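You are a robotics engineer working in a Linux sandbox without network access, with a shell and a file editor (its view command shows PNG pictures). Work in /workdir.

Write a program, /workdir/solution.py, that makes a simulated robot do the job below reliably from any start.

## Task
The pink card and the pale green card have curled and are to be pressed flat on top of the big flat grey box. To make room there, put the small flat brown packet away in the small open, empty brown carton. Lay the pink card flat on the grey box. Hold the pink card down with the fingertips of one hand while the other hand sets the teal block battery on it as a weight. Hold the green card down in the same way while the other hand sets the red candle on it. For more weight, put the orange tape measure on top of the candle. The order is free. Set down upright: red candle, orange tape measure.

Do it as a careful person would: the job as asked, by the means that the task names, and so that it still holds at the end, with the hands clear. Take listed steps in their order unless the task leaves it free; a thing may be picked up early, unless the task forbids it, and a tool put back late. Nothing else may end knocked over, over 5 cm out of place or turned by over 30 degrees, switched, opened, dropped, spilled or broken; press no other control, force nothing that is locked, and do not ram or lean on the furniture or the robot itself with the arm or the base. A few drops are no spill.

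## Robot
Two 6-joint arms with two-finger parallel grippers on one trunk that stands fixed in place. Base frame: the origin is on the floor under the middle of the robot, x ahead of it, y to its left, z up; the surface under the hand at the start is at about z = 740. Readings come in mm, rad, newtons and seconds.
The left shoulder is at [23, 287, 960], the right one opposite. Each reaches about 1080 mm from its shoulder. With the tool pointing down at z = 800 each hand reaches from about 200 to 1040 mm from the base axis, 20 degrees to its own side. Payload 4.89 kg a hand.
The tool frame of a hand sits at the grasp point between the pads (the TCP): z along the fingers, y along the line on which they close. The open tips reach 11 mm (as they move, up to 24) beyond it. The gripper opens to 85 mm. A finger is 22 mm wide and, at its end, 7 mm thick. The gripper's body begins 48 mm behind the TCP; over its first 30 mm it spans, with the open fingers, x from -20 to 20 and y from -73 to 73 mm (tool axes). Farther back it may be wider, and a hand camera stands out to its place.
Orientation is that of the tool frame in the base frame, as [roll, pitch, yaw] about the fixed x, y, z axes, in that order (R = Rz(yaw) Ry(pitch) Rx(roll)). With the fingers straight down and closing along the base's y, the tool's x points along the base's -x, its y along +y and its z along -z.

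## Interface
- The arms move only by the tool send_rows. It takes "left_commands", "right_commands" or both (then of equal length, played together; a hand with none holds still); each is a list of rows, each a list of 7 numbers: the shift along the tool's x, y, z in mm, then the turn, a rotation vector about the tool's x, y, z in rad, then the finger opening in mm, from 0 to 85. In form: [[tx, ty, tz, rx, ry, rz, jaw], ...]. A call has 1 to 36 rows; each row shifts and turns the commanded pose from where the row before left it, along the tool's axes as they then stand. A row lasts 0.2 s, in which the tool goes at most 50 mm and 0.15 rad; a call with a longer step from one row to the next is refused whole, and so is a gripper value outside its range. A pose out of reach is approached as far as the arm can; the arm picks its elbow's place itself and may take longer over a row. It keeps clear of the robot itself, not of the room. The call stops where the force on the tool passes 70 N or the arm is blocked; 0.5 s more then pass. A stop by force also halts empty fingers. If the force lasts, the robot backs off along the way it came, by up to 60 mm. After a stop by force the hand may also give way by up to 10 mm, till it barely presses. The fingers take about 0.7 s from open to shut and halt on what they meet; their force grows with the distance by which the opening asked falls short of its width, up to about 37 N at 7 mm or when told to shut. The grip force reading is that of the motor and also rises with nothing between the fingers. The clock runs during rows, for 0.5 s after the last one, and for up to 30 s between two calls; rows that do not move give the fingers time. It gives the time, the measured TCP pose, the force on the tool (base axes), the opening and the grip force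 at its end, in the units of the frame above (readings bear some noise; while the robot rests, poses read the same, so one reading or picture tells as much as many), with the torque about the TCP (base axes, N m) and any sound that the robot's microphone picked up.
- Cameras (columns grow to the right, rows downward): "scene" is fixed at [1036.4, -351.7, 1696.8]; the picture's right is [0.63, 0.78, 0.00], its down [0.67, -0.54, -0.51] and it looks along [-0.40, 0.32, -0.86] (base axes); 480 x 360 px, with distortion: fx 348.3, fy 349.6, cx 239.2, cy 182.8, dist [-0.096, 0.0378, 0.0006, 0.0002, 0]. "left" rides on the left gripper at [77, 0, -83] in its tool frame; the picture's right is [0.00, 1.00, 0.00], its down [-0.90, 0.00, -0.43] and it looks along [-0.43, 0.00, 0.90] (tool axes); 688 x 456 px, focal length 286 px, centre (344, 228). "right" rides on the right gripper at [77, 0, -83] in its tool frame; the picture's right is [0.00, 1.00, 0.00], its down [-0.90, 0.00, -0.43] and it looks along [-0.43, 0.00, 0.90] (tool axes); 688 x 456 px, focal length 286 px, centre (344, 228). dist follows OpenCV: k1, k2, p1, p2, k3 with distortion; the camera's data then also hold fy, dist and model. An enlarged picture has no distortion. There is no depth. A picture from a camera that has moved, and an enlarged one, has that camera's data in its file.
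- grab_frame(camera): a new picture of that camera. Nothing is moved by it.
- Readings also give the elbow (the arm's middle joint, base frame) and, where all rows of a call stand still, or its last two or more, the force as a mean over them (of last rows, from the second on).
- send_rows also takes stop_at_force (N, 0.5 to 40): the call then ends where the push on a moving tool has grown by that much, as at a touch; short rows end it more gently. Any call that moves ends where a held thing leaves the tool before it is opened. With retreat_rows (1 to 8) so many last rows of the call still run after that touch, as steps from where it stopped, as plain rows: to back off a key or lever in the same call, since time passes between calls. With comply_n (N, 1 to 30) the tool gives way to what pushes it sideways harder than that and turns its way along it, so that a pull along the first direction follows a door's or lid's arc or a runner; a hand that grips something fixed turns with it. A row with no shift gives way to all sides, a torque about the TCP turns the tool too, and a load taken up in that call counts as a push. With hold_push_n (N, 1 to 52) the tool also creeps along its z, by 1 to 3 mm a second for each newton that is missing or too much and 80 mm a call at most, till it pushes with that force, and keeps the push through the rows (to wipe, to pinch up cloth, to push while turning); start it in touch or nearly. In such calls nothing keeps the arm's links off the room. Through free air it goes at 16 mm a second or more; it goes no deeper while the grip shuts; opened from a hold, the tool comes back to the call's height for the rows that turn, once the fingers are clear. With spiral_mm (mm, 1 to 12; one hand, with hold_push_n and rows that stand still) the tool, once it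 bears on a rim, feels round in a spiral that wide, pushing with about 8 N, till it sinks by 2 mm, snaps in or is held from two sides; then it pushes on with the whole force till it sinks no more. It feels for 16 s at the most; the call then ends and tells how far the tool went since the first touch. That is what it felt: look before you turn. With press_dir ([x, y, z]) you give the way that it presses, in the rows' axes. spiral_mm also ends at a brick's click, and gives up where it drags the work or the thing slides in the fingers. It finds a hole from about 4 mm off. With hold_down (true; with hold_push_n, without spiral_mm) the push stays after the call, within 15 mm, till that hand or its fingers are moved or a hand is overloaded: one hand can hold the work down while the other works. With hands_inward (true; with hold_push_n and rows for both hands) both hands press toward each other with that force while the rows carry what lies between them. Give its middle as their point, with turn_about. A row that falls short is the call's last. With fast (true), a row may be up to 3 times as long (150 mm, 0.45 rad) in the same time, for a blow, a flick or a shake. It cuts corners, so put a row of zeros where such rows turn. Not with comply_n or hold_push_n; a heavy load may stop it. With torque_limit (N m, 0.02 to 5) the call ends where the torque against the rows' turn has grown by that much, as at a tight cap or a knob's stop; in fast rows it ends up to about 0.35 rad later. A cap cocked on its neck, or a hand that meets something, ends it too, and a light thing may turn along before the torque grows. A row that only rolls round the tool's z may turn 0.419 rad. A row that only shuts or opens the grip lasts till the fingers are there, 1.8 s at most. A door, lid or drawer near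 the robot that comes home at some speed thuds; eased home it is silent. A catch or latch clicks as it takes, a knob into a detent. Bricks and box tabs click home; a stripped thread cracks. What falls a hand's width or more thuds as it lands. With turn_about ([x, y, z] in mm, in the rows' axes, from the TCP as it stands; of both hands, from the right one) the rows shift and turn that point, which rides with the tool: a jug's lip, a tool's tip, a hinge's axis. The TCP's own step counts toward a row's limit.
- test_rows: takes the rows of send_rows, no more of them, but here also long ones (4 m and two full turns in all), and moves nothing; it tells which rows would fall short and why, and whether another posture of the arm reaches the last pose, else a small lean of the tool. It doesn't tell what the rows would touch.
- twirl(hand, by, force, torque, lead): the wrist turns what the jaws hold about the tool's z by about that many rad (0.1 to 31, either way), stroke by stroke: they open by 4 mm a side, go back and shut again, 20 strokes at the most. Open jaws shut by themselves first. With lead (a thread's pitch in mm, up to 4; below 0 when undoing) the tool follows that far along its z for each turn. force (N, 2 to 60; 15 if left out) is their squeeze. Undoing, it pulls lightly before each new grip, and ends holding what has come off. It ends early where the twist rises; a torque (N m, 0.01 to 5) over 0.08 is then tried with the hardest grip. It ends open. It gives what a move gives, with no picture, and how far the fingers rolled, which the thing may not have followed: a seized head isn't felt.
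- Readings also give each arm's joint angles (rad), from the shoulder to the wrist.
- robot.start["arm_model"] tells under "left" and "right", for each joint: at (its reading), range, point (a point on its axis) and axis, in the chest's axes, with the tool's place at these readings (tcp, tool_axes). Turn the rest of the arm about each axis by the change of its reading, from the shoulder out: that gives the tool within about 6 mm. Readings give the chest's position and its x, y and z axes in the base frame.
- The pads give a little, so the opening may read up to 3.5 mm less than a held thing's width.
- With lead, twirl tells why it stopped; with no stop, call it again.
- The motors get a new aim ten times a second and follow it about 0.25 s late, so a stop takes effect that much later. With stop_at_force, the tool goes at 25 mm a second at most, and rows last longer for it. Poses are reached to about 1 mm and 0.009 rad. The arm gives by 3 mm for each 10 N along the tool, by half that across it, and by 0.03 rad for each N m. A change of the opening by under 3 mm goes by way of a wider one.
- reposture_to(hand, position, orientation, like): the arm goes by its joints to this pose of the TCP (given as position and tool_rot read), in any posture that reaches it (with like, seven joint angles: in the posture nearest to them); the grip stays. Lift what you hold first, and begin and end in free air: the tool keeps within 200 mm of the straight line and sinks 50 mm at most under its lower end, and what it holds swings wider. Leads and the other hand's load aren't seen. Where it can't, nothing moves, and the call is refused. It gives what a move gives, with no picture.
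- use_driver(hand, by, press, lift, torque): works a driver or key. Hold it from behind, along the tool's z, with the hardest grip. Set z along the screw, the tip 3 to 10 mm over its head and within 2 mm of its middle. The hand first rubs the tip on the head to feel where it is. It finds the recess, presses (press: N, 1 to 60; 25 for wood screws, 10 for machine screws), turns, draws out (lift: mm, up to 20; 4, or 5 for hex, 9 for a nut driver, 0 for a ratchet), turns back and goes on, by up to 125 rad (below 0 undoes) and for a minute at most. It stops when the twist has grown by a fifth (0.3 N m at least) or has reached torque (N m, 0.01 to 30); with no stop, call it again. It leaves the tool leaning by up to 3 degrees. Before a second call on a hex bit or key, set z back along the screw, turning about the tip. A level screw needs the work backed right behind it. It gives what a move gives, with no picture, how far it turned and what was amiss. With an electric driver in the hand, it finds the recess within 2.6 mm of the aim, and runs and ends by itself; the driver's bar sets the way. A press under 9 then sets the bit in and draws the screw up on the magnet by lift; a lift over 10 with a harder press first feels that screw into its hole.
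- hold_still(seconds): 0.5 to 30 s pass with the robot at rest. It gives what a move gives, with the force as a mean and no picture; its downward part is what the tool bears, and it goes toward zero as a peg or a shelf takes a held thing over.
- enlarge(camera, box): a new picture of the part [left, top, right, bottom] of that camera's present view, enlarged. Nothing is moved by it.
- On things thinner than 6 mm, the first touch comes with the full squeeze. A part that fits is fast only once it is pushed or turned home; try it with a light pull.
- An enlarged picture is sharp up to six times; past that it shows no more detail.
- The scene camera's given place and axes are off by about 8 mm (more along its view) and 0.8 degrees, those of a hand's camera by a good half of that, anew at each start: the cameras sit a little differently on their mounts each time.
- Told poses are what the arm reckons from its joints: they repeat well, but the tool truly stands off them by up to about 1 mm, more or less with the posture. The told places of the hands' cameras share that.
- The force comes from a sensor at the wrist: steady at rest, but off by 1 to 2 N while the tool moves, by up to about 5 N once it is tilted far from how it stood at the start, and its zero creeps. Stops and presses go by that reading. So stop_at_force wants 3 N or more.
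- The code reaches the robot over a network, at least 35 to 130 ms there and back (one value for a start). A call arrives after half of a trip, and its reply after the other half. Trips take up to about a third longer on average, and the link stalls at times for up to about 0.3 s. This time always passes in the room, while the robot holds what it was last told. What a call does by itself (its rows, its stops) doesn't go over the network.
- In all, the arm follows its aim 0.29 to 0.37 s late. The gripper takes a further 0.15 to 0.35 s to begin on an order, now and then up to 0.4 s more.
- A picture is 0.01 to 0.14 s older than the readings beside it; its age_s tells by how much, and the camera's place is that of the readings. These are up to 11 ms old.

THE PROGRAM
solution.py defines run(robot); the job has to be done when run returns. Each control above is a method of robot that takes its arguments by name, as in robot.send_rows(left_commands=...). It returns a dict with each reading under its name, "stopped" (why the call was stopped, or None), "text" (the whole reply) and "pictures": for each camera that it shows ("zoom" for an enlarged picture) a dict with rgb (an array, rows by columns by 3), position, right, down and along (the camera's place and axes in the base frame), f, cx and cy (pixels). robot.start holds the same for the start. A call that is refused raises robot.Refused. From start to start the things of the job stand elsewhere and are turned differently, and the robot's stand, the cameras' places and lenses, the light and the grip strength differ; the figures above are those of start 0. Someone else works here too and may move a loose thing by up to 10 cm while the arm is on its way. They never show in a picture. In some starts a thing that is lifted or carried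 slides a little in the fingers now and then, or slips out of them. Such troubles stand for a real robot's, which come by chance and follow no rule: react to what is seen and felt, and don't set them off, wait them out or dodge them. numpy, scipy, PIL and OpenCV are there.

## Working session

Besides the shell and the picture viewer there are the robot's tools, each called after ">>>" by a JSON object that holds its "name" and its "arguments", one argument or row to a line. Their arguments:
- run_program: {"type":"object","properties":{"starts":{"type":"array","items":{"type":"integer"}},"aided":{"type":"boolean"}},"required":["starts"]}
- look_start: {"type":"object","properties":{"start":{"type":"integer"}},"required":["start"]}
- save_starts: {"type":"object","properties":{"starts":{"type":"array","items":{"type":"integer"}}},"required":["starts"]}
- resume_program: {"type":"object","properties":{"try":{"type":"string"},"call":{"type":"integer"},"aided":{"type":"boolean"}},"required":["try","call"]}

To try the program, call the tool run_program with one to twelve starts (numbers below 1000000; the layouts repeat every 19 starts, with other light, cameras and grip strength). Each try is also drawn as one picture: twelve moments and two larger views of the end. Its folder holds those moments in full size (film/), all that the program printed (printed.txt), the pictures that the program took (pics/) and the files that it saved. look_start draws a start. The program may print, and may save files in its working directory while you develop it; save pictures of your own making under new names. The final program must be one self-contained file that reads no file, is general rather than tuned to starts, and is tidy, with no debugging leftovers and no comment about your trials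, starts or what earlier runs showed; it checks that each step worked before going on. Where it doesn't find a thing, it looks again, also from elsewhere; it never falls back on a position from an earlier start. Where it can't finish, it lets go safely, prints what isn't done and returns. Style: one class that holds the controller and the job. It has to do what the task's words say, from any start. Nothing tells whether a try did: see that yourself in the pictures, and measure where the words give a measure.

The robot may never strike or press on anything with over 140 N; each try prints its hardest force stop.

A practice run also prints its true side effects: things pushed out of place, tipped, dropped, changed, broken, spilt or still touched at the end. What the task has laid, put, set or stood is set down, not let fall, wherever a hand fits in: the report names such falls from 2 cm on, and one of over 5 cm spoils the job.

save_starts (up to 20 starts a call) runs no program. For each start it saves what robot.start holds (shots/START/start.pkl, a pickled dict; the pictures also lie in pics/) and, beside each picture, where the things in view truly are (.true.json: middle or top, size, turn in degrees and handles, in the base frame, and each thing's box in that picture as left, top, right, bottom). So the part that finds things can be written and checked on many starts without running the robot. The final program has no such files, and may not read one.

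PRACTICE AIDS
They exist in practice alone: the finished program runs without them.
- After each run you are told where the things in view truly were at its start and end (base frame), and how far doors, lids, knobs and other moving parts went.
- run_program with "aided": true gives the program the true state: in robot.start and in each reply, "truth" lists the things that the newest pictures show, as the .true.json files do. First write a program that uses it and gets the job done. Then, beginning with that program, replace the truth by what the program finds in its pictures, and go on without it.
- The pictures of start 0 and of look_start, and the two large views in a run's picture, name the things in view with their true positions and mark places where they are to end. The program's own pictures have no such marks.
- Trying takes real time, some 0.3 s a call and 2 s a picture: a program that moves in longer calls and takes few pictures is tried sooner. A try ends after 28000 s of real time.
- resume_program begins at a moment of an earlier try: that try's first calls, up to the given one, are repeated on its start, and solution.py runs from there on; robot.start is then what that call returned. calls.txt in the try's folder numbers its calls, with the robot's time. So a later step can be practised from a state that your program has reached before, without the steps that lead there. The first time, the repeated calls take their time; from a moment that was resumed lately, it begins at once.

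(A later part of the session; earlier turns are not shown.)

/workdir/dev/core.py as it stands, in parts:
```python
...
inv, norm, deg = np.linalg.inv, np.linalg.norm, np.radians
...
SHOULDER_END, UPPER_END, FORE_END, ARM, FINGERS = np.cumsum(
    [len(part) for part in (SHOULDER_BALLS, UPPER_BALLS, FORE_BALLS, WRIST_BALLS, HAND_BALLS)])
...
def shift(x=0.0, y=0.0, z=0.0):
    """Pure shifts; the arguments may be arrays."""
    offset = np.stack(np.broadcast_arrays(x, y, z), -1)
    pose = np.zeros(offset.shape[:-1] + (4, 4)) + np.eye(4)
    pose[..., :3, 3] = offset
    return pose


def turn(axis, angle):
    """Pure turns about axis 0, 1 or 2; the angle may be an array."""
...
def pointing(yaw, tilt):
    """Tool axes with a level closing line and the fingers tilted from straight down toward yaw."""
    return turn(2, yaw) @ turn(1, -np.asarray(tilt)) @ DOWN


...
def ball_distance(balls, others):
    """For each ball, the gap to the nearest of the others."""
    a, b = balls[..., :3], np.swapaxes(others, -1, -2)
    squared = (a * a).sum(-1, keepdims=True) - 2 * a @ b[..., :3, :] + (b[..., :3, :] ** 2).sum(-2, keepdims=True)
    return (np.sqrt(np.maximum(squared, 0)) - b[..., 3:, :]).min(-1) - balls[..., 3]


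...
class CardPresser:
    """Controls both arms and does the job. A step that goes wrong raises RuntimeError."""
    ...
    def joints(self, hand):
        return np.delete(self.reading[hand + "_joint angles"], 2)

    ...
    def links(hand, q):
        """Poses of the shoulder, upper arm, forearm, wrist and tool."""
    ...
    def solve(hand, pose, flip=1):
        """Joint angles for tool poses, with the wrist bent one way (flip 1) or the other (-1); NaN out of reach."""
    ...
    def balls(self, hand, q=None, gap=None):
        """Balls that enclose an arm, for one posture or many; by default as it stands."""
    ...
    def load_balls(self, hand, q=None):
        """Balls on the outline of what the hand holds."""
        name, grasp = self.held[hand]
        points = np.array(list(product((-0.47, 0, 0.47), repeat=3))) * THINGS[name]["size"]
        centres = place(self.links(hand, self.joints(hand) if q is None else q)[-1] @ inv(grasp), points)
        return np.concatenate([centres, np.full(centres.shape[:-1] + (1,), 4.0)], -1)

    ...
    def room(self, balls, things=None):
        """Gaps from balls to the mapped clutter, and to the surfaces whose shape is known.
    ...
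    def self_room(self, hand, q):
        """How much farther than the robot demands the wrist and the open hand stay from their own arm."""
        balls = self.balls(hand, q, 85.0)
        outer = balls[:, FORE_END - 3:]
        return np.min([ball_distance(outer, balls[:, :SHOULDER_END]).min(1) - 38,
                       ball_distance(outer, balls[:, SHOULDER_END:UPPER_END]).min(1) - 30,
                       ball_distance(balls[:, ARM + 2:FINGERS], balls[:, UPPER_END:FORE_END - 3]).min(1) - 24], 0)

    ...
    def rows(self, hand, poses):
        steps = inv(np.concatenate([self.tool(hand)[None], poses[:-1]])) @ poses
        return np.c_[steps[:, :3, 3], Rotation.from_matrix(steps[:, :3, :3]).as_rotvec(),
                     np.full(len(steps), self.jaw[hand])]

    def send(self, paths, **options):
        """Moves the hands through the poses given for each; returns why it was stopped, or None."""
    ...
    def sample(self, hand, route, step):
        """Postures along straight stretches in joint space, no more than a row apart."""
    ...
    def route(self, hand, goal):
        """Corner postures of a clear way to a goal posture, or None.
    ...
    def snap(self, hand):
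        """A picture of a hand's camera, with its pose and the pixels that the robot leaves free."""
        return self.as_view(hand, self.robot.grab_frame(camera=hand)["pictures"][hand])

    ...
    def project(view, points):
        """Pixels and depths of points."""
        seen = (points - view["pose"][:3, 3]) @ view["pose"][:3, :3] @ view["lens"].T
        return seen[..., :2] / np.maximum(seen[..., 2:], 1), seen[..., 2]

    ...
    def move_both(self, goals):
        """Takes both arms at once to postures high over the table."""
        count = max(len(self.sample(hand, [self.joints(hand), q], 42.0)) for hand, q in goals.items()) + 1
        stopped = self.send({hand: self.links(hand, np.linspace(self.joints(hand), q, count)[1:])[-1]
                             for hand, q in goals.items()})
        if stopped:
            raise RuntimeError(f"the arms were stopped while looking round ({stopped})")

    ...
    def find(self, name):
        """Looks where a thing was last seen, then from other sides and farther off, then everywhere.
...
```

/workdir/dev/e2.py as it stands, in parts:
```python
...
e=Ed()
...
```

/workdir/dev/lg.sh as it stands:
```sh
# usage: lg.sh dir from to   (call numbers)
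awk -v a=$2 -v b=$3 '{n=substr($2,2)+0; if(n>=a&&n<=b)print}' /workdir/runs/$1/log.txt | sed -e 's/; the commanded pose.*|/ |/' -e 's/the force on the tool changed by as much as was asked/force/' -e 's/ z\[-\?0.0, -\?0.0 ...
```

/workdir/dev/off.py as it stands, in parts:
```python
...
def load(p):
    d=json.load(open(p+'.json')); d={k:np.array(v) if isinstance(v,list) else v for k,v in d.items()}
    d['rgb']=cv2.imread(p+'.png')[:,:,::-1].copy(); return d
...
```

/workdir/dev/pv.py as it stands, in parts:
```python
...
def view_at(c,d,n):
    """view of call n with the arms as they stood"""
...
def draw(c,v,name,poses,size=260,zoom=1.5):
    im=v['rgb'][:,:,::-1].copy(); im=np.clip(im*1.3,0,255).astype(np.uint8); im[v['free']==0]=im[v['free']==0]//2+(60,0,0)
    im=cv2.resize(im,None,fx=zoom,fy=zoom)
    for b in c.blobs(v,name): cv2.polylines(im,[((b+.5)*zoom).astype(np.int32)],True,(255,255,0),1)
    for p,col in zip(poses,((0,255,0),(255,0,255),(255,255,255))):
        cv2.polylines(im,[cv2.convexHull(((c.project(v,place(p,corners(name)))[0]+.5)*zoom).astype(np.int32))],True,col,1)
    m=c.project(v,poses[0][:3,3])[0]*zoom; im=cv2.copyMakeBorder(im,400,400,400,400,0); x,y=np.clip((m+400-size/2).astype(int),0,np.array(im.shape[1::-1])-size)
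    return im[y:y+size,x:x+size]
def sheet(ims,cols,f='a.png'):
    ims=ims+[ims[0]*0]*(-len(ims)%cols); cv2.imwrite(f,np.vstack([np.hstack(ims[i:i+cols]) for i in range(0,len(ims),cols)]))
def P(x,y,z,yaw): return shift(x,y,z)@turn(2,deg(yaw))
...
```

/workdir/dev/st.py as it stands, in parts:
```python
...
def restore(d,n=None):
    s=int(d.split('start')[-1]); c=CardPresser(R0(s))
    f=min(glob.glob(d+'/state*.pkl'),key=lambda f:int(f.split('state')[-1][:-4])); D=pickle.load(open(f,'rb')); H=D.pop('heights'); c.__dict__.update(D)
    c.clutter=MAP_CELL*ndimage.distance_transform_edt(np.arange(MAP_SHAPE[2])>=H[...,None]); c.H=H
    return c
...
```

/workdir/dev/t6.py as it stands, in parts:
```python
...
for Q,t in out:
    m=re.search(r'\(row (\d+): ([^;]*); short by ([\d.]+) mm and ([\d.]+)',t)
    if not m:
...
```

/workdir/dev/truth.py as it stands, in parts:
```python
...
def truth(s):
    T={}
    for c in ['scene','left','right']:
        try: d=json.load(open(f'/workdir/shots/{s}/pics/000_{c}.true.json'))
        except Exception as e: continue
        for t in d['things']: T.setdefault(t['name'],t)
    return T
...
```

View /workdir/dev/a.png

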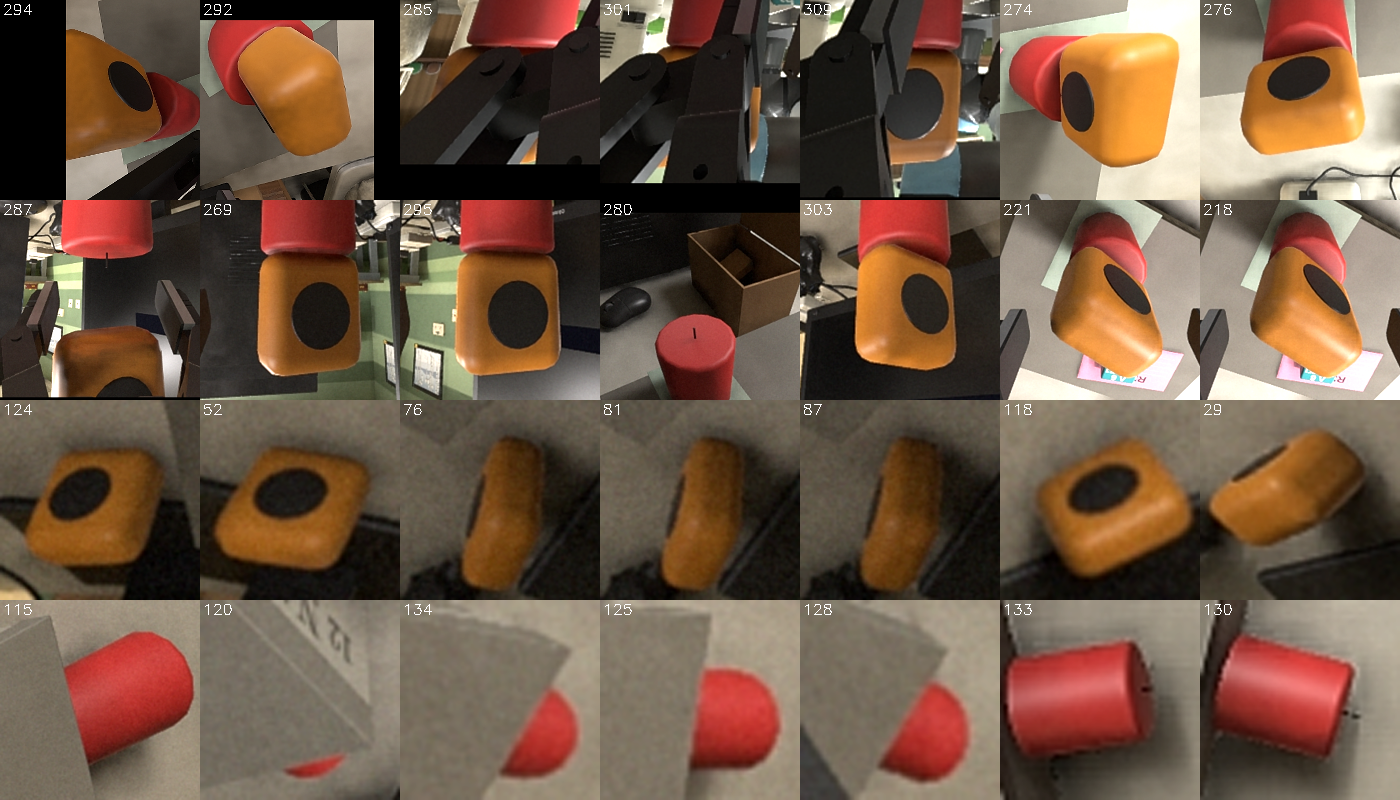

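```bash
cd /workdir/dev && cat > probe.py <<'EOF'


import pickle
def run(robot):
    c = CardPresser(robot); rng = np.random.default_rng(1); out = []; fore = []
    L0 = np.array([-0.3, -0.1, 1.4, 1.3, 1.57, 0])
    c.move_both({'left': L0, 'right': np.array([-0.3, -0.1, 1.4, 1.3, 1.57, 0])})
    def test(g):
        Q = c.joints('left') + np.linspace(0, 1, 37)[1:, None] ** 0.8 * (g - c.joints('left'))
        try: t = robot.test_rows(left_commands=c.rows('left', c.links('left', Q)[-1]).tolist())['text']
        except robot.Refused as ex: t = 'REFUSED ' + str(ex)
        return Q, t
    for k in range(150):
        fore.append(test(rng.uniform([-0.5, -0.3, 1.0, -0.6, 2.9, -3], [0, 0.1, 1.8, 3.6, 2.95, 3])))
    for R, jaw in (([0.5, 0.2, 1.1, 1.3, 1.57, 0], 85), ([0.8, 0.5, 0.7, 1.7, 1.2, 1.5], 0), ([0.3, 0.0, 1.5, 1.2, 0.7, -1.5], 0), ([0.6, 0.3, 1.0, 2.0, 2.1, 2.5], 85)):
        c.jaw['right'] = jaw; c.move_both({'right': np.array(R)}); B = c.balls('right')
        for k in range(170):
            G = rng.uniform([0, -0.3, 0.5, 0.3, 0.5, -3], [1.3, 0.9, 2.0, 2.8, 2.4, 3], (60, 6))
            d = ball_distance(c.balls('left', G, 85.)[:, 12:], B[(24 if k % 2 else 7):]).min(1)
            out.append((*test(G[np.abs(d).argmin()]), c.joints('right'), jaw))
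    pickle.dump((out, fore), open('probe.pkl', 'wb'))
    c.move_both({'right': np.array([-0.8, -0.1, 1.4, 1.3, 1.57, 0])})
    q = np.array([-0.1, -0.1, 1.3, 0.8, 0.6, 0.0]); c.move_both({'left': q})
    for k in range(10):
        g = np.array([-0.1, -0.1, 1.3, 0.8, -0.6 * np.sign(c.joints('left')[4]), 0.0]) + rng.uniform(-1, 1, 6) * (0.3, 0.1, 0.2, 0.5, 0.2, 0.8)
        Q = c.sample('left', [c.joints('left'), g], 40.0)[1:]; t = c.reading['time']
        s = c.send({'left': c.links('left', Q)[-1]})
        print('cross', s, len(Q), round(c.reading['time'] - t, 1), (c.joints('left') - g).round(2), 'reach' in c.reading['text'] and c.reading['text'][c.reading['text'].find('reach'):][:150])
        if np.abs(c.joints('left') - g).max() > 0.3: break
    c.move_both({'right': c.solve('right', shift(848, -248, 1000) @ pointing(0., 0.))})
    c.jaw['right'] = 85
    for yaw in (11, 101, -79, -130, 150):
        T = shift(848, -248, 774) @ pointing(deg(yaw), deg(-15)) @ shift(40, 0, -140); q = c.solve('right', T)
        if np.isfinite(q).all() and abs(q[5]) < 3:
            c.move_both({'right': q}); v = c.snap('right'); p = c.project(v, np.array([848., -248, 774]))[0]
            robot.enlarge(camera='right', box=[int(p[0] - 75), int(max(p[1] - 60, 0)), int(p[0] + 75), int(p[1] + 60)])
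EOF
cat core.py probe.py > ../solution.py
```

```text
(no output)
```

>>> {"name": "run_program", "arguments": {
  "starts": [34],
  "aided": true
}}

```text
start 34: the program ran to its end; ended at 142 s after 864 calls; force stops 0; side effects: none; picture: runs/009_start34/film.png
truly, at the start (base frame, mm): flat packet middle [682.0, 69.0, 839.0], turned 170.0 degrees; small brown carton inside top [560.0, -360.0, 744.0], turned 0.0 degrees; index card middle [435.0, -100.0, 852.0], turned 0.0 degrees; box of napkin rings middle [672.0, 10.0, 785.0], turned -100.0 degrees; teal nine volt battery middle [420.0, 360.0, 748.0], turned -90.0 degrees; green index card middle [593.0, -40.0, 830.0], turned 170.0 degrees; red pillar candle middle [737.0, 320.0, 775.0], turned -89.0 degrees; orange tape measure middle [848.0, -248.0, 774.0], turned -169.0 degrees; sewing machine winder spindle middle [590.0, 454.0, 1046.0], turned to -0.0 degrees (shut 0.0, open 360.0); sewing machine hand wheel middle [615.0, 391.0, 980.0], turned to -0.0 degrees (shut 0.0, open 360.0); sewing machine bobbin winder middle [590.0, 462.0, 1043.0], slid to 0.0 (shut 0.0, open 12.0); sewing machine stitch dial middle [537.0, 473.0, 980.0], turned to 0.0 degrees (shut 0.0, open 144.0); recipe tin lid middle [445.0, -100.0, 843.0], turned to -0.0 degrees (shut 0.0, open 100.0); small brown carton left flap middle [496.0, -360.0, 885.0], turned to 100.1 degrees (shut 0.0, open 150.0); sewing machine reverse button middle [547.0, 431.0, 875.0], slid to -0.0 (shut 0.0, open 3.0); small white box front flap middle [350.0, 209.0, 864.0], turned to 92.0 degrees (shut 0.0, open 150.0)
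truly, at the end (base frame, mm): flat packet middle [682.0, 69.0, 839.0], turned 170.0 degrees; small brown carton inside top [560.0, -360.0, 744.0], turned 0.0 degrees; index card middle [435.0, -100.0, 852.0], turned 0.0 degrees; box of napkin rings middle [672.0, 10.0, 785.0], turned -100.0 degrees; teal nine volt battery middle [420.0, 360.0, 748.0], turned -90.0 degrees; green index card middle [593.0, -40.0, 830.0], turned 170.0 degrees; red pillar candle middle [737.0, 320.0, 775.0], turned -89.0 degrees; orange tape measure middle [848.0, -248.0, 774.0], turned -169.0 degrees; monitor middle [973.0, -244.0, 930.0], turned -87.0 degrees; black bag of adapters middle [862.0, -386.0, 784.0], turned -90.0 degrees; monitor power button middle [941.0, -411.0, 817.0], slid to -0.0 (shut 0.0, open 3.0); computer mouse middle [770.0, -425.0, 759.0], turned -70.0 degrees; monitor cable middle [923.0, -458.0, 769.0]; monitor cord middle [982.0, -437.0, 776.0]; small brown carton middle [560.0, -360.0, 790.0], turned 0.0 degrees; small brown carton left flap middle [496.0, -360.0, 885.0], turned to 100.1 degrees (shut 0.0, open 150.0)
truly, parts that move: sewing machine winder spindle turns from 0 (shut) to 360 (open) degrees: -0 at the start, -0 to -0 on the way, -0 at the end; sewing machine hand wheel turns from 0 (shut) to 360 (open) degrees: -0 at the start, -0 to -0 on the way, -0 at the end; sewing machine bobbin winder slides from 0 (shut) to 12 (open) mm: 0 at the start, 0 to 0 on the way, 0 at the end; sewing machine stitch dial turns from 0 (shut) to 144 (open) degrees: 0 at the start, 0 to 0 on the way, 0 at the end; recipe tin lid turns from 0 (shut) to 100 (open) degrees: -0 at the start, -0 to -0 on the way, -0 at the end; small brown carton left flap turns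 from 0 (shut) to 150 (open) degrees: 100.1 at the start, 100.1 to 100.1 on the way, 100.1 at the end; sewing machine reverse button slides from 0 (shut) to 3 (open) mm: -0 at the start, -0 to -0 on the way, -0 at the end; small white box front flap turns from 0 (shut) to 150 (open) degrees: 92 at the start, 92 to 92 on the way, 92 at the end
cross None 14 3.5 [-0.   -0.    0.    0.02 -0.    0.02] False
cross None 15 3.7 [ 0.   -0.    0.01  0.01 -0.01  0.01] False
cross None 10 2.9 [-0.    0.   -0.    0.    0.01  0.  ] False
cross None 11 2.9 [ 0. -0.  0.  0. -0. -0.] False
cross None 13 3.3 [-0.    0.   -0.01 -0.    0.01  0.  ] False
cross None 14 4.0 [ 0.   -0.    0.    0.01 -0.    0.01] False
cross None 13 3.3 [-0. -0. -0. -0.  0. -0.] False
cross None 12 3.1 [-0.   -0.    0.    0.01 -0.    0.01] False
cross None 14 3.5 [-0.  0. -0. -0.  0. -0.] False
cross None 12 3.2 [-0.   -0.    0.    0.01 -0.   -0.  ] False
```

```bash
cd /workdir/dev && cat > t9.py <<'EOF'
from pv import *
import collections
out,fore=pickle.load(open('../runs/009_start34/probe.pkl','rb')); c=CardPresser(R0(2))
def edge(Q,t):
    m=re.search(r'\(row (\d+): ([^;]*); short by ([\d.]+) mm and ([\d.]+)',t)
    if not m: return None,None,len(Q)
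    k=int(m[1])-1
    if k==0: return None,None,0
    T=c.links('left',Q[k-1:k+1])[-1]; d=norm(T[1,:3,3]-T[0,:3,3]); f=np.clip(1-float(m[3])/d,0,1); return m[2],Q[k-1]+f*(Q[k]-Q[k-1]),k
B=np.array([e[1] for e in (edge(*f) for f in fore) if e[0]]); print(len(B),np.percentile(B[:,4],[0,5,25,50,100])); print(B[np.argsort(B[:,4])[:8],3:]); print(np.percentile(c.self_room('left',B),[50,75,90,100]))
names=np.array(['base']*2+['sh']*3+['up']*5+['elb']*2+['fore']*7+['w1']*3+['w2']*2+['w3']*3+['body']*3+['cam']*2+['fing']*16+['pad']*12)
S=collections.defaultdict(list); O=collections.defaultdict(list)
for Q,t,r,jaw in out:
    why,q,k=edge(Q,t); b=c.balls('right',r,jaw)
    def near(q):
        a=c.balls('left',q,85.); D=norm(a[:,None,:3]-b[:,:3],axis=-1)-a[:,None,3]-b[:,3]; i,j=np.unravel_index(D.argmin(),D.shape); return tuple(sorted((str(names[i]),str(names[j])))),D.min()
    if why and 'other' in why: k_,d=near(q); S[k_].append(d)
    for q in Q[max(k-4,0):k]: k_,d=near(q); O[k_].append(d)
for k in sorted(S): print(k,len(S[k]),np.percentile(S[k],[0,50,90,100]).round(),'okmin',round(min(O[k]+[99])))
Z=sorted(glob.glob('../runs/009_start34/pics/*zoom.png')); sheet([cv2.resize(np.clip(cv2.imread(f)*1.7,0,255).astype(np.uint8),(300,240)) for f in Z],5); print(len(Z))
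print(truth(34%19)['orange tape measure'])
EOF
python3 t9.py
```

```text
104 [2.34 2.39 2.54 2.6  2.91]
[[0.27 2.34 0.86]
 [0.25 2.34 0.97]
 [0.28 2.34 1.28]
 [0.27 2.35 1.44]
 [0.28 2.35 1.08]
 [0.32 2.39 1.27]
 [0.31 2.39 1.23]
 [0.33 2.39 0.96]]
[38.57 57.15 61.27 63.85]
('body', 'body') 14 [-68. -37. -16. -14.] okmin -65
('body', 'cam') 13 [-45. -28. -22. -19.] okmin -57
('body', 'fing') 29 [-48. -22.  -9.  17.] okmin -52
('body', 'pad') 6 [-33. -17.  -6.  -3.] okmin -40
('body', 'w2') 30 [-12.   7.  16.  20.] okmin -12
('body', 'w3') 12 [-20.   1.   9.  11.] okmin -20
('cam', 'elb') 1 [22. 22. 22. 22.] okmin 26
('cam', 'fing') 21 [-31. -13.  -2.   3.] okmin -30
('cam', 'pad') 13 [-17. -11.  -3.   4.] okmin -28
('cam', 'w2') 16 [-9. -5.  1.  6.] okmin -8
('cam', 'w3') 28 [-39.  -5.  -2.  -1.] okmin -39
('elb', 'fing') 1 [33. 33. 33. 33.] okmin 38
('elb', 'pad') 2 [11. 18. 23. 24.] okmin 11
('elb', 'w3') 1 [31. 31. 31. 31.] okmin 39
('fing', 'fing') 3 [-15. -12.  -5.  -4.] okmin -16
('fing', 'fore') 6 [-1.  1.  5.  5.] okmin 0
('fing', 'pad') 2 [-10.  -4.   1.   2.] okmin -14
('fing', 'up') 3 [ 2.  7.  9. 10.] okmin 9
('fing', 'w2') 83 [-7. -0.  4. 13.] okmin -9
('fing', 'w3') 68 [-45.  -2.   3.  15.] okmin -47
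('fore', 'pad') 10 [-1.  1.  3.  4.] okmin -3
('pad', 'w2') 21 [-5. -2.  3.  4.] okmin -5
('pad', 'w3') 30 [-29.   0.   7.  10.] okmin -29
('w2', 'w2') 2 [-10.  -9.  -8.  -7.] okmin -7
('w2', 'w3') 32 [-10.  -6.   1.   1.] okmin -10
('w3', 'w3') 40 [-18.  -4.   1.   3.] okmin -10
5
{'name': 'orange tape measure', 'centre': [848.0, -248.0, 774.0], 'size': [36.0, 60.0, 68.0], 'yaw': -169.0, 'tilt': 0, 'foot_top_z': [740.0, 808.0], 'box': [311, 287, 333, 326]}
```

View /workdir/dev/a.png

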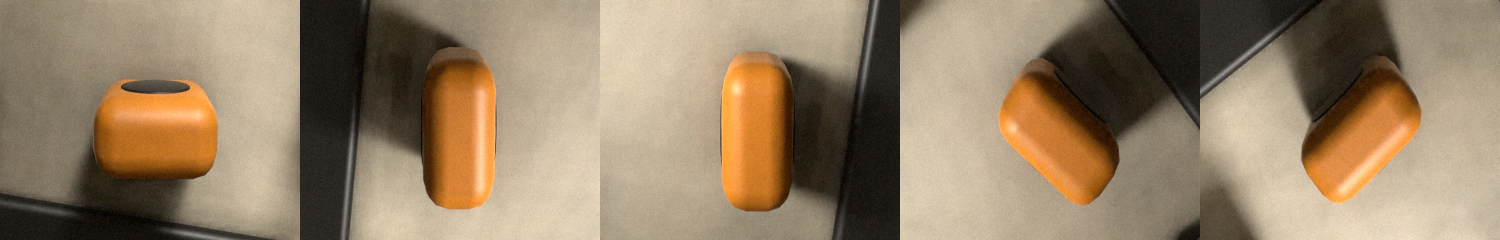

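```bash
cd /workdir/dev && bash lg.sh 008_start33 52 100 150 | grep -v -e make_way -e settle -e find | head -30; grep -o "pink card .*TRUE.*" ../runs/008_start33/log.txt | cut -c1-140 | awk '{print $(NF-5),$(NF-4),$(NF-3),$(NF-2),$(NF-1)}' | uniq | tail -6;  bash lg.sh 008_start33 250 300 130 | grep -E "set_jaw|stop|touch"; ls ../runs/008_start33 ../runs/008_start33/film | tr '\n' ' '
```

```text
#52 =travel right <[341.8, -376, 1002.8] y30 z[0, 0, -1]> gap 84.7 q[-0.34 -0.58 2.33 1.75 1.57 2.28]
#53 =track pink card True <[384.5, -349.1, 855.8] y0 z[0.06, 0.03, 1]> TRUE [385, -350, 852] y0.0 t7 [0.98]
#54 =travel right <[384.8, -301, 973.2] y90 z[0, -0.71, -0.71]> gap 84.7 q[ 0.42 -0.03 2.15 1.74 2.28 2.13]
#55 =track pink card True <[385.2, -349, 853.8] y0 z[0.11, 0.01, 0.99]> TRUE [385, -350, 852] y0.0 t7 [0.97,0.98]
#55 take pink card . .
#56 =travel right <[317.5, -438.2, 862.6] y-15 z[0.26, 0.97, -0.01]> gap 24.5 q[-1.35 0.45 2.43 1.32 1.08 1.68]
#57 =travel left <[444.9, -314.7, 992.9] y30 z[-0.61, -0.35, -0.71]> gap 85.0 q[ 0.72 0.93 0.68 1.31 0.84 -2.01]
#58 =track pink card True <[386.2, -348.3, 854.2] y0 z[0.1, -0.01, 0.99]> TRUE [385, -350, 852] y0.0 t7 [0.98]
#58 =track pink card True <[385.3, -349, 853.5] y0 z[0.11, 0, 0.99]> TRUE [385, -350, 852] y0.0 t7 [0.97,0.98,0.99]
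#61 =set_jaw -15.00 right <[327.5, -398.7, 861.3] y-15 z[0.26, 0.97, -0.02]> gap 2.4
#62 carry right . .
#64 =travel right <[654.6, -299.8, 928.7] y174 z[-0.09, -0.91, -0.41]> gap 2.4 q[0.31 0.7 1.38 1.36 2.56 0.82]
#65 =travel left <[521.7, -42.9, 1032.7] y-60 z[0.35, -0.61, -0.71]> gap 85.0 q[0.42 0.19 2.02 2.89 1.15 2.67]
#66 =refit <[655.5, -279.5, 830] y9>
#66 =check_grasp <[605.9, -352.2, 900.4] y-172 z[-0.05, -0.42, 0.91]> TRUE [592, -330, 913] y162.0 t23 [0.83]
#66 =track green card True <[584.1, -221, 830.5] y-81> TRUE [584, -220, 830] y99.0 t90 [0.99]
#69 =set_jaw 20.00 right <[653.8, -300.8, 882.4] y174 z[-0.1, -0.91, -0.41]> gap 20.1
#73 =travel right <[647.6, -376.7, 977.3] y150 z[0, 0.01, -1]> gap 85.0 q[-0.16 0.27 1.7 1.97 1.56 0.37]
#74 =track pink card True <[593.6, -333, 830.5] y156> TRUE [592, -332, 832] y155.0 t1 [0.97]
#74 work_on battery . 0
#74 weight_card battery
#74 take battery .
#75 =travel left <[369.6, 116.9, 815.3] y90 z[0, -0.13, -0.99]> gap 51.3 q[ 0.39 0.18 2.39 2.62 1.45 -1.18]
#77 =track battery True <[368.6, 109.9, 748.5] y90> TRUE [370, 110, 748] y-90.0 t0 [0.96]
#80 =set_jaw 11.00 left <[367.7, 112.1, 768.8] y90 z[-0.01, -0.13, -0.99]> gap 25.8
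#82 =travel right <[636.6, -358.4, 977.2] y150 z[-0, -0, -1]> gap 85.0 q[-0.13 0.25 1.72 1.97 1.57 0.4 ]
#83 =track pink card True <[589.9, -332.7, 830.5] y155> TRUE [592, -332, 832] y155.0 t1 [0.95]
#84 =travel right <[636.1, -359.5, 907.1] y-65 z[-0.28, 0.58, -0.77]> gap 0.0 q[-0.33 0.5 1.58 1.55 1.09 -2.47]
#86 =track pink card True <[590.8, -330.5, 830.5] y155> TRUE [592, -332, 832] y155.0 t1 [0.94]
#89 stop: stopped in row 8 (right hand): force | []
[385.0, -350.0, 852.0] y0.0 t7
[592.0, -332.0, 832.0] y155.0 t1
[601.0, -337.0, 832.0] y148.0 t0
[601.0, -337.0, 832.0] y148.0 t1
#255 =set_jaw 21.00 right <[642.7, -329.6, 879] y-171 z[0.13, 0.02, -0.99]> gap 36.4
#263 stop: stopped in row 12 (right hand): force | []
#263 =touch_down -0.90 right <[585.7, -232.1, 948.1] y-165 z[0.13, 0.04, -0.99]> gap 36.0
#264 =set_jaw 61.00 right <[585.7, -232.1, 948.2] y-165 z[0.13, 0.04, -0.99]> gap 61.2
#288 =set_jaw 11.00 right <[536.1, -373.2, 859.3] y-53 z[-0.36, 0.49, -0.79]> gap 25.8
#298 stop: stopped in row 8 (left hand): force | []
#298 =touch_down 1.08 left <[555.2, -310.5, 857.8] y-12 z[0.63, -0.13, -0.76]> gap 0.0
../runs/008_start33: calls.txt film film.png log.txt pics printed.txt solution.py state229.pkl state33.pkl texts.txt  ../runs/008_start33/film: 00_0s.png 01_47s.png 02_73s.png 03_98s.png 04_119s.png 05_162s.png 06_200s.png 07_250s.png 08_294s.png 09_368s.png 10_455s.png 11_546s.png 
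```

```bash
cd /workdir/dev && cat > t10.py <<'EOF'
from pv import *
d='../runs/008_start33'; c=restore(d); ims=[]
for n,p in ((58,P(385,-350,852,0)),(66,P(592,-330,913,162)),(74,P(592,-332,831,155))): ims.append(draw(c,view_at(c,d,n),'pink card',[p],400,2.0 if n>58 else 1.5))
sheet(ims,3)
view_at(c,d,58); c.at.pop('packet'); card=c.at.pop('pink card')
l=[l for l in open(d+'/texts.txt') if l.split()[0] in('61','62','63','64')]
for x in l: print(x[:12],re.findall(r'right_(?:position|force|joint angles|finger_gap|finger_force|moment): (\[[^]]*\]|[\d.]+)',x))
Q=[np.delete(json.loads(re.search(r'right_joint angles: (\[[^]]*\])',x)[1]),2) for x in l]
card=P(385,-350,852,0)@turn(1,deg(7)); c.held['right']=('pink card',inv(card)@c.links('right',Q[0])[-1]); c.reading['right_joint angles']=np.insert(Q[1],2,0); c.jaw['right']=0; c.reading['right_finger_gap']=2.4
way=c.route('right',Q[3]); print(np.array(way)); q=c.sample('right',way,40.)
for x in q[::2]:
    b=c.load_balls('right',x); cl,kn=c.room(b); print(b[13,:3].round(),round(cl.min()),round(kn.min()),'own',round(ball_distance(b,c.balls('right',x,2.)[:ARM]).min()),'other',round(ball_distance(b,c.balls('left')).min()))
EOF
python3 t10.py
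```

```text
61 send_rows ['[327.5, -398.7, 861.3]', '[1.3, 4.2, -2.3]', '[0.36, -0.12, 0.02]', '2.4', '37.7', '[-1.276, 0.424, 0.0, 2.496, 1.367, 1.014, 1.691]']
62 send_rows ['[328.4, -399.1, 915.6]', '[1.5, 4.3, -3.0]', '[0.48, -0.13, 0.03]', '2.4', '37.7', '[-1.272, 0.23, 0.0, 2.475, 1.148, 1.011, 1.686]']
63 send_rows ['[328.4, -399.0, 915.6]', '[2.0, 4.5, -2.7]', '[0.42, -0.13, 0.1]', '2.4', '37.7', '[-1.272, 0.232, 0.0, 2.475, 1.148, 1.011, 1.686]']
64 send_rows ['[654.6, -299.8, 928.7]', '[-0.7, 1.2, 3.1]', '[0.29, -0.05, 0.17]', '2.4', '37.0', '[0.312, 0.698, 0.0, 1.382, 1.358, 2.562, 0.822]']
[[-1.27  0.23  2.48  1.15  1.01  1.69]
 [-1.27  0.04  2.42  0.91  1.01  1.69]
 [-1.21  0.02  2.2   1.16  1.35  1.68]
 [-0.83 -0.03  2.11  0.84  1.42  2.06]
 [-0.52 -0.18  1.51  1.65  1.9   1.49]
 [-0.39 -0.23  1.5   1.65  2.04  1.47]
 [ 0.18 -0.19  0.89  2.39  1.77  1.75]
 [-0.23 -0.13  0.49  1.59  1.83  1.39]
 [-0.27  0.28  0.38  1.4   2.06  1.5 ]
 [ 0.31  0.7   1.38  1.36  2.56  0.82]]
[ 386. -350.  907.] 38 90 own 64 other 79
[ 380. -355.  962.] 90 209 own 51 other 33
[ 358. -384.  939.] 60 100 own 26 other 67
[ 338. -426.  919.] 35 74 own 28 other 106
[ 323. -417.  929.] 35 97 own 22 other 103
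[ 300. -368.  960.] 63 182 own -1 other 95
[ 286. -354.  977.] 82 195 own 11 other 85
[ 308. -393.  971.] 64 149 own 59 other 84
[ 337. -433.  975.] 63 114 own 121 other 70
[ 372. -474.  990.] 82 85 own 186 other 75
[ 410. -512. 1020.] 124 46 own 212 other 100
[ 450. -546. 1063.] 165 70 own 213 other 128
[ 489. -575. 1122.] 131 318 own 213 other 172
[ 522. -595. 1196.] 122 391 own 213 other 226
[ 513. -568. 1258.] 182 451 own 199 other 234
[ 561. -530. 1328.] 248 527 own 202 other 231
[ 595. -485. 1402.] 278 611 own 206 other 243
[ 613. -436. 1479.] 259 698 own 209 other 282
[ 615. -384. 1558.] 255 788 own 212 other 336
[ 601. -333. 1636.] 269 878 own 213 other 405
[ 572. -285. 1712.] 304 959 own 212 other 477
[ 528. -243. 1785.] 357 1030 own 212 other 540
[ 507. -251. 1814.] 371 1059 own 212 other 569
[ 511. -311. 1791.] 348 1043 own 213 other 548
[ 496. -371. 1762.] 350 1001 own 213 other 525
[ 487. -422. 1727.] 332 953 own 213 other 503
[ 545. -459. 1680.] 301 901 own 212 other 467
[ 597. -497. 1628.] 271 842 own 206 other 436
[ 643. -535. 1571.] 241 779 own 200 other 408
[ 682. -556. 1505.] 219 707 own 194 other 374
[ 710. -539. 1430.] 207 625 own 187 other 312
[ 729. -517. 1355.] 172 544 own 181 other 254
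[ 737. -492. 1280.] 129 467 own 175 other 203
[ 737. -465. 1208.] 121 395 own 168 other 165
[ 727. -439. 1138.] 102 328 own 162 other 142
[ 709. -413. 1073.] 108 269 own 156 other 123
[ 684. -391. 1015.] 123 220 own 150 other 97
[ 655. -372.  964.] 145 89 own 144 other 78
[ 623. -357.  920.] 117 57 own 138 other 85
```

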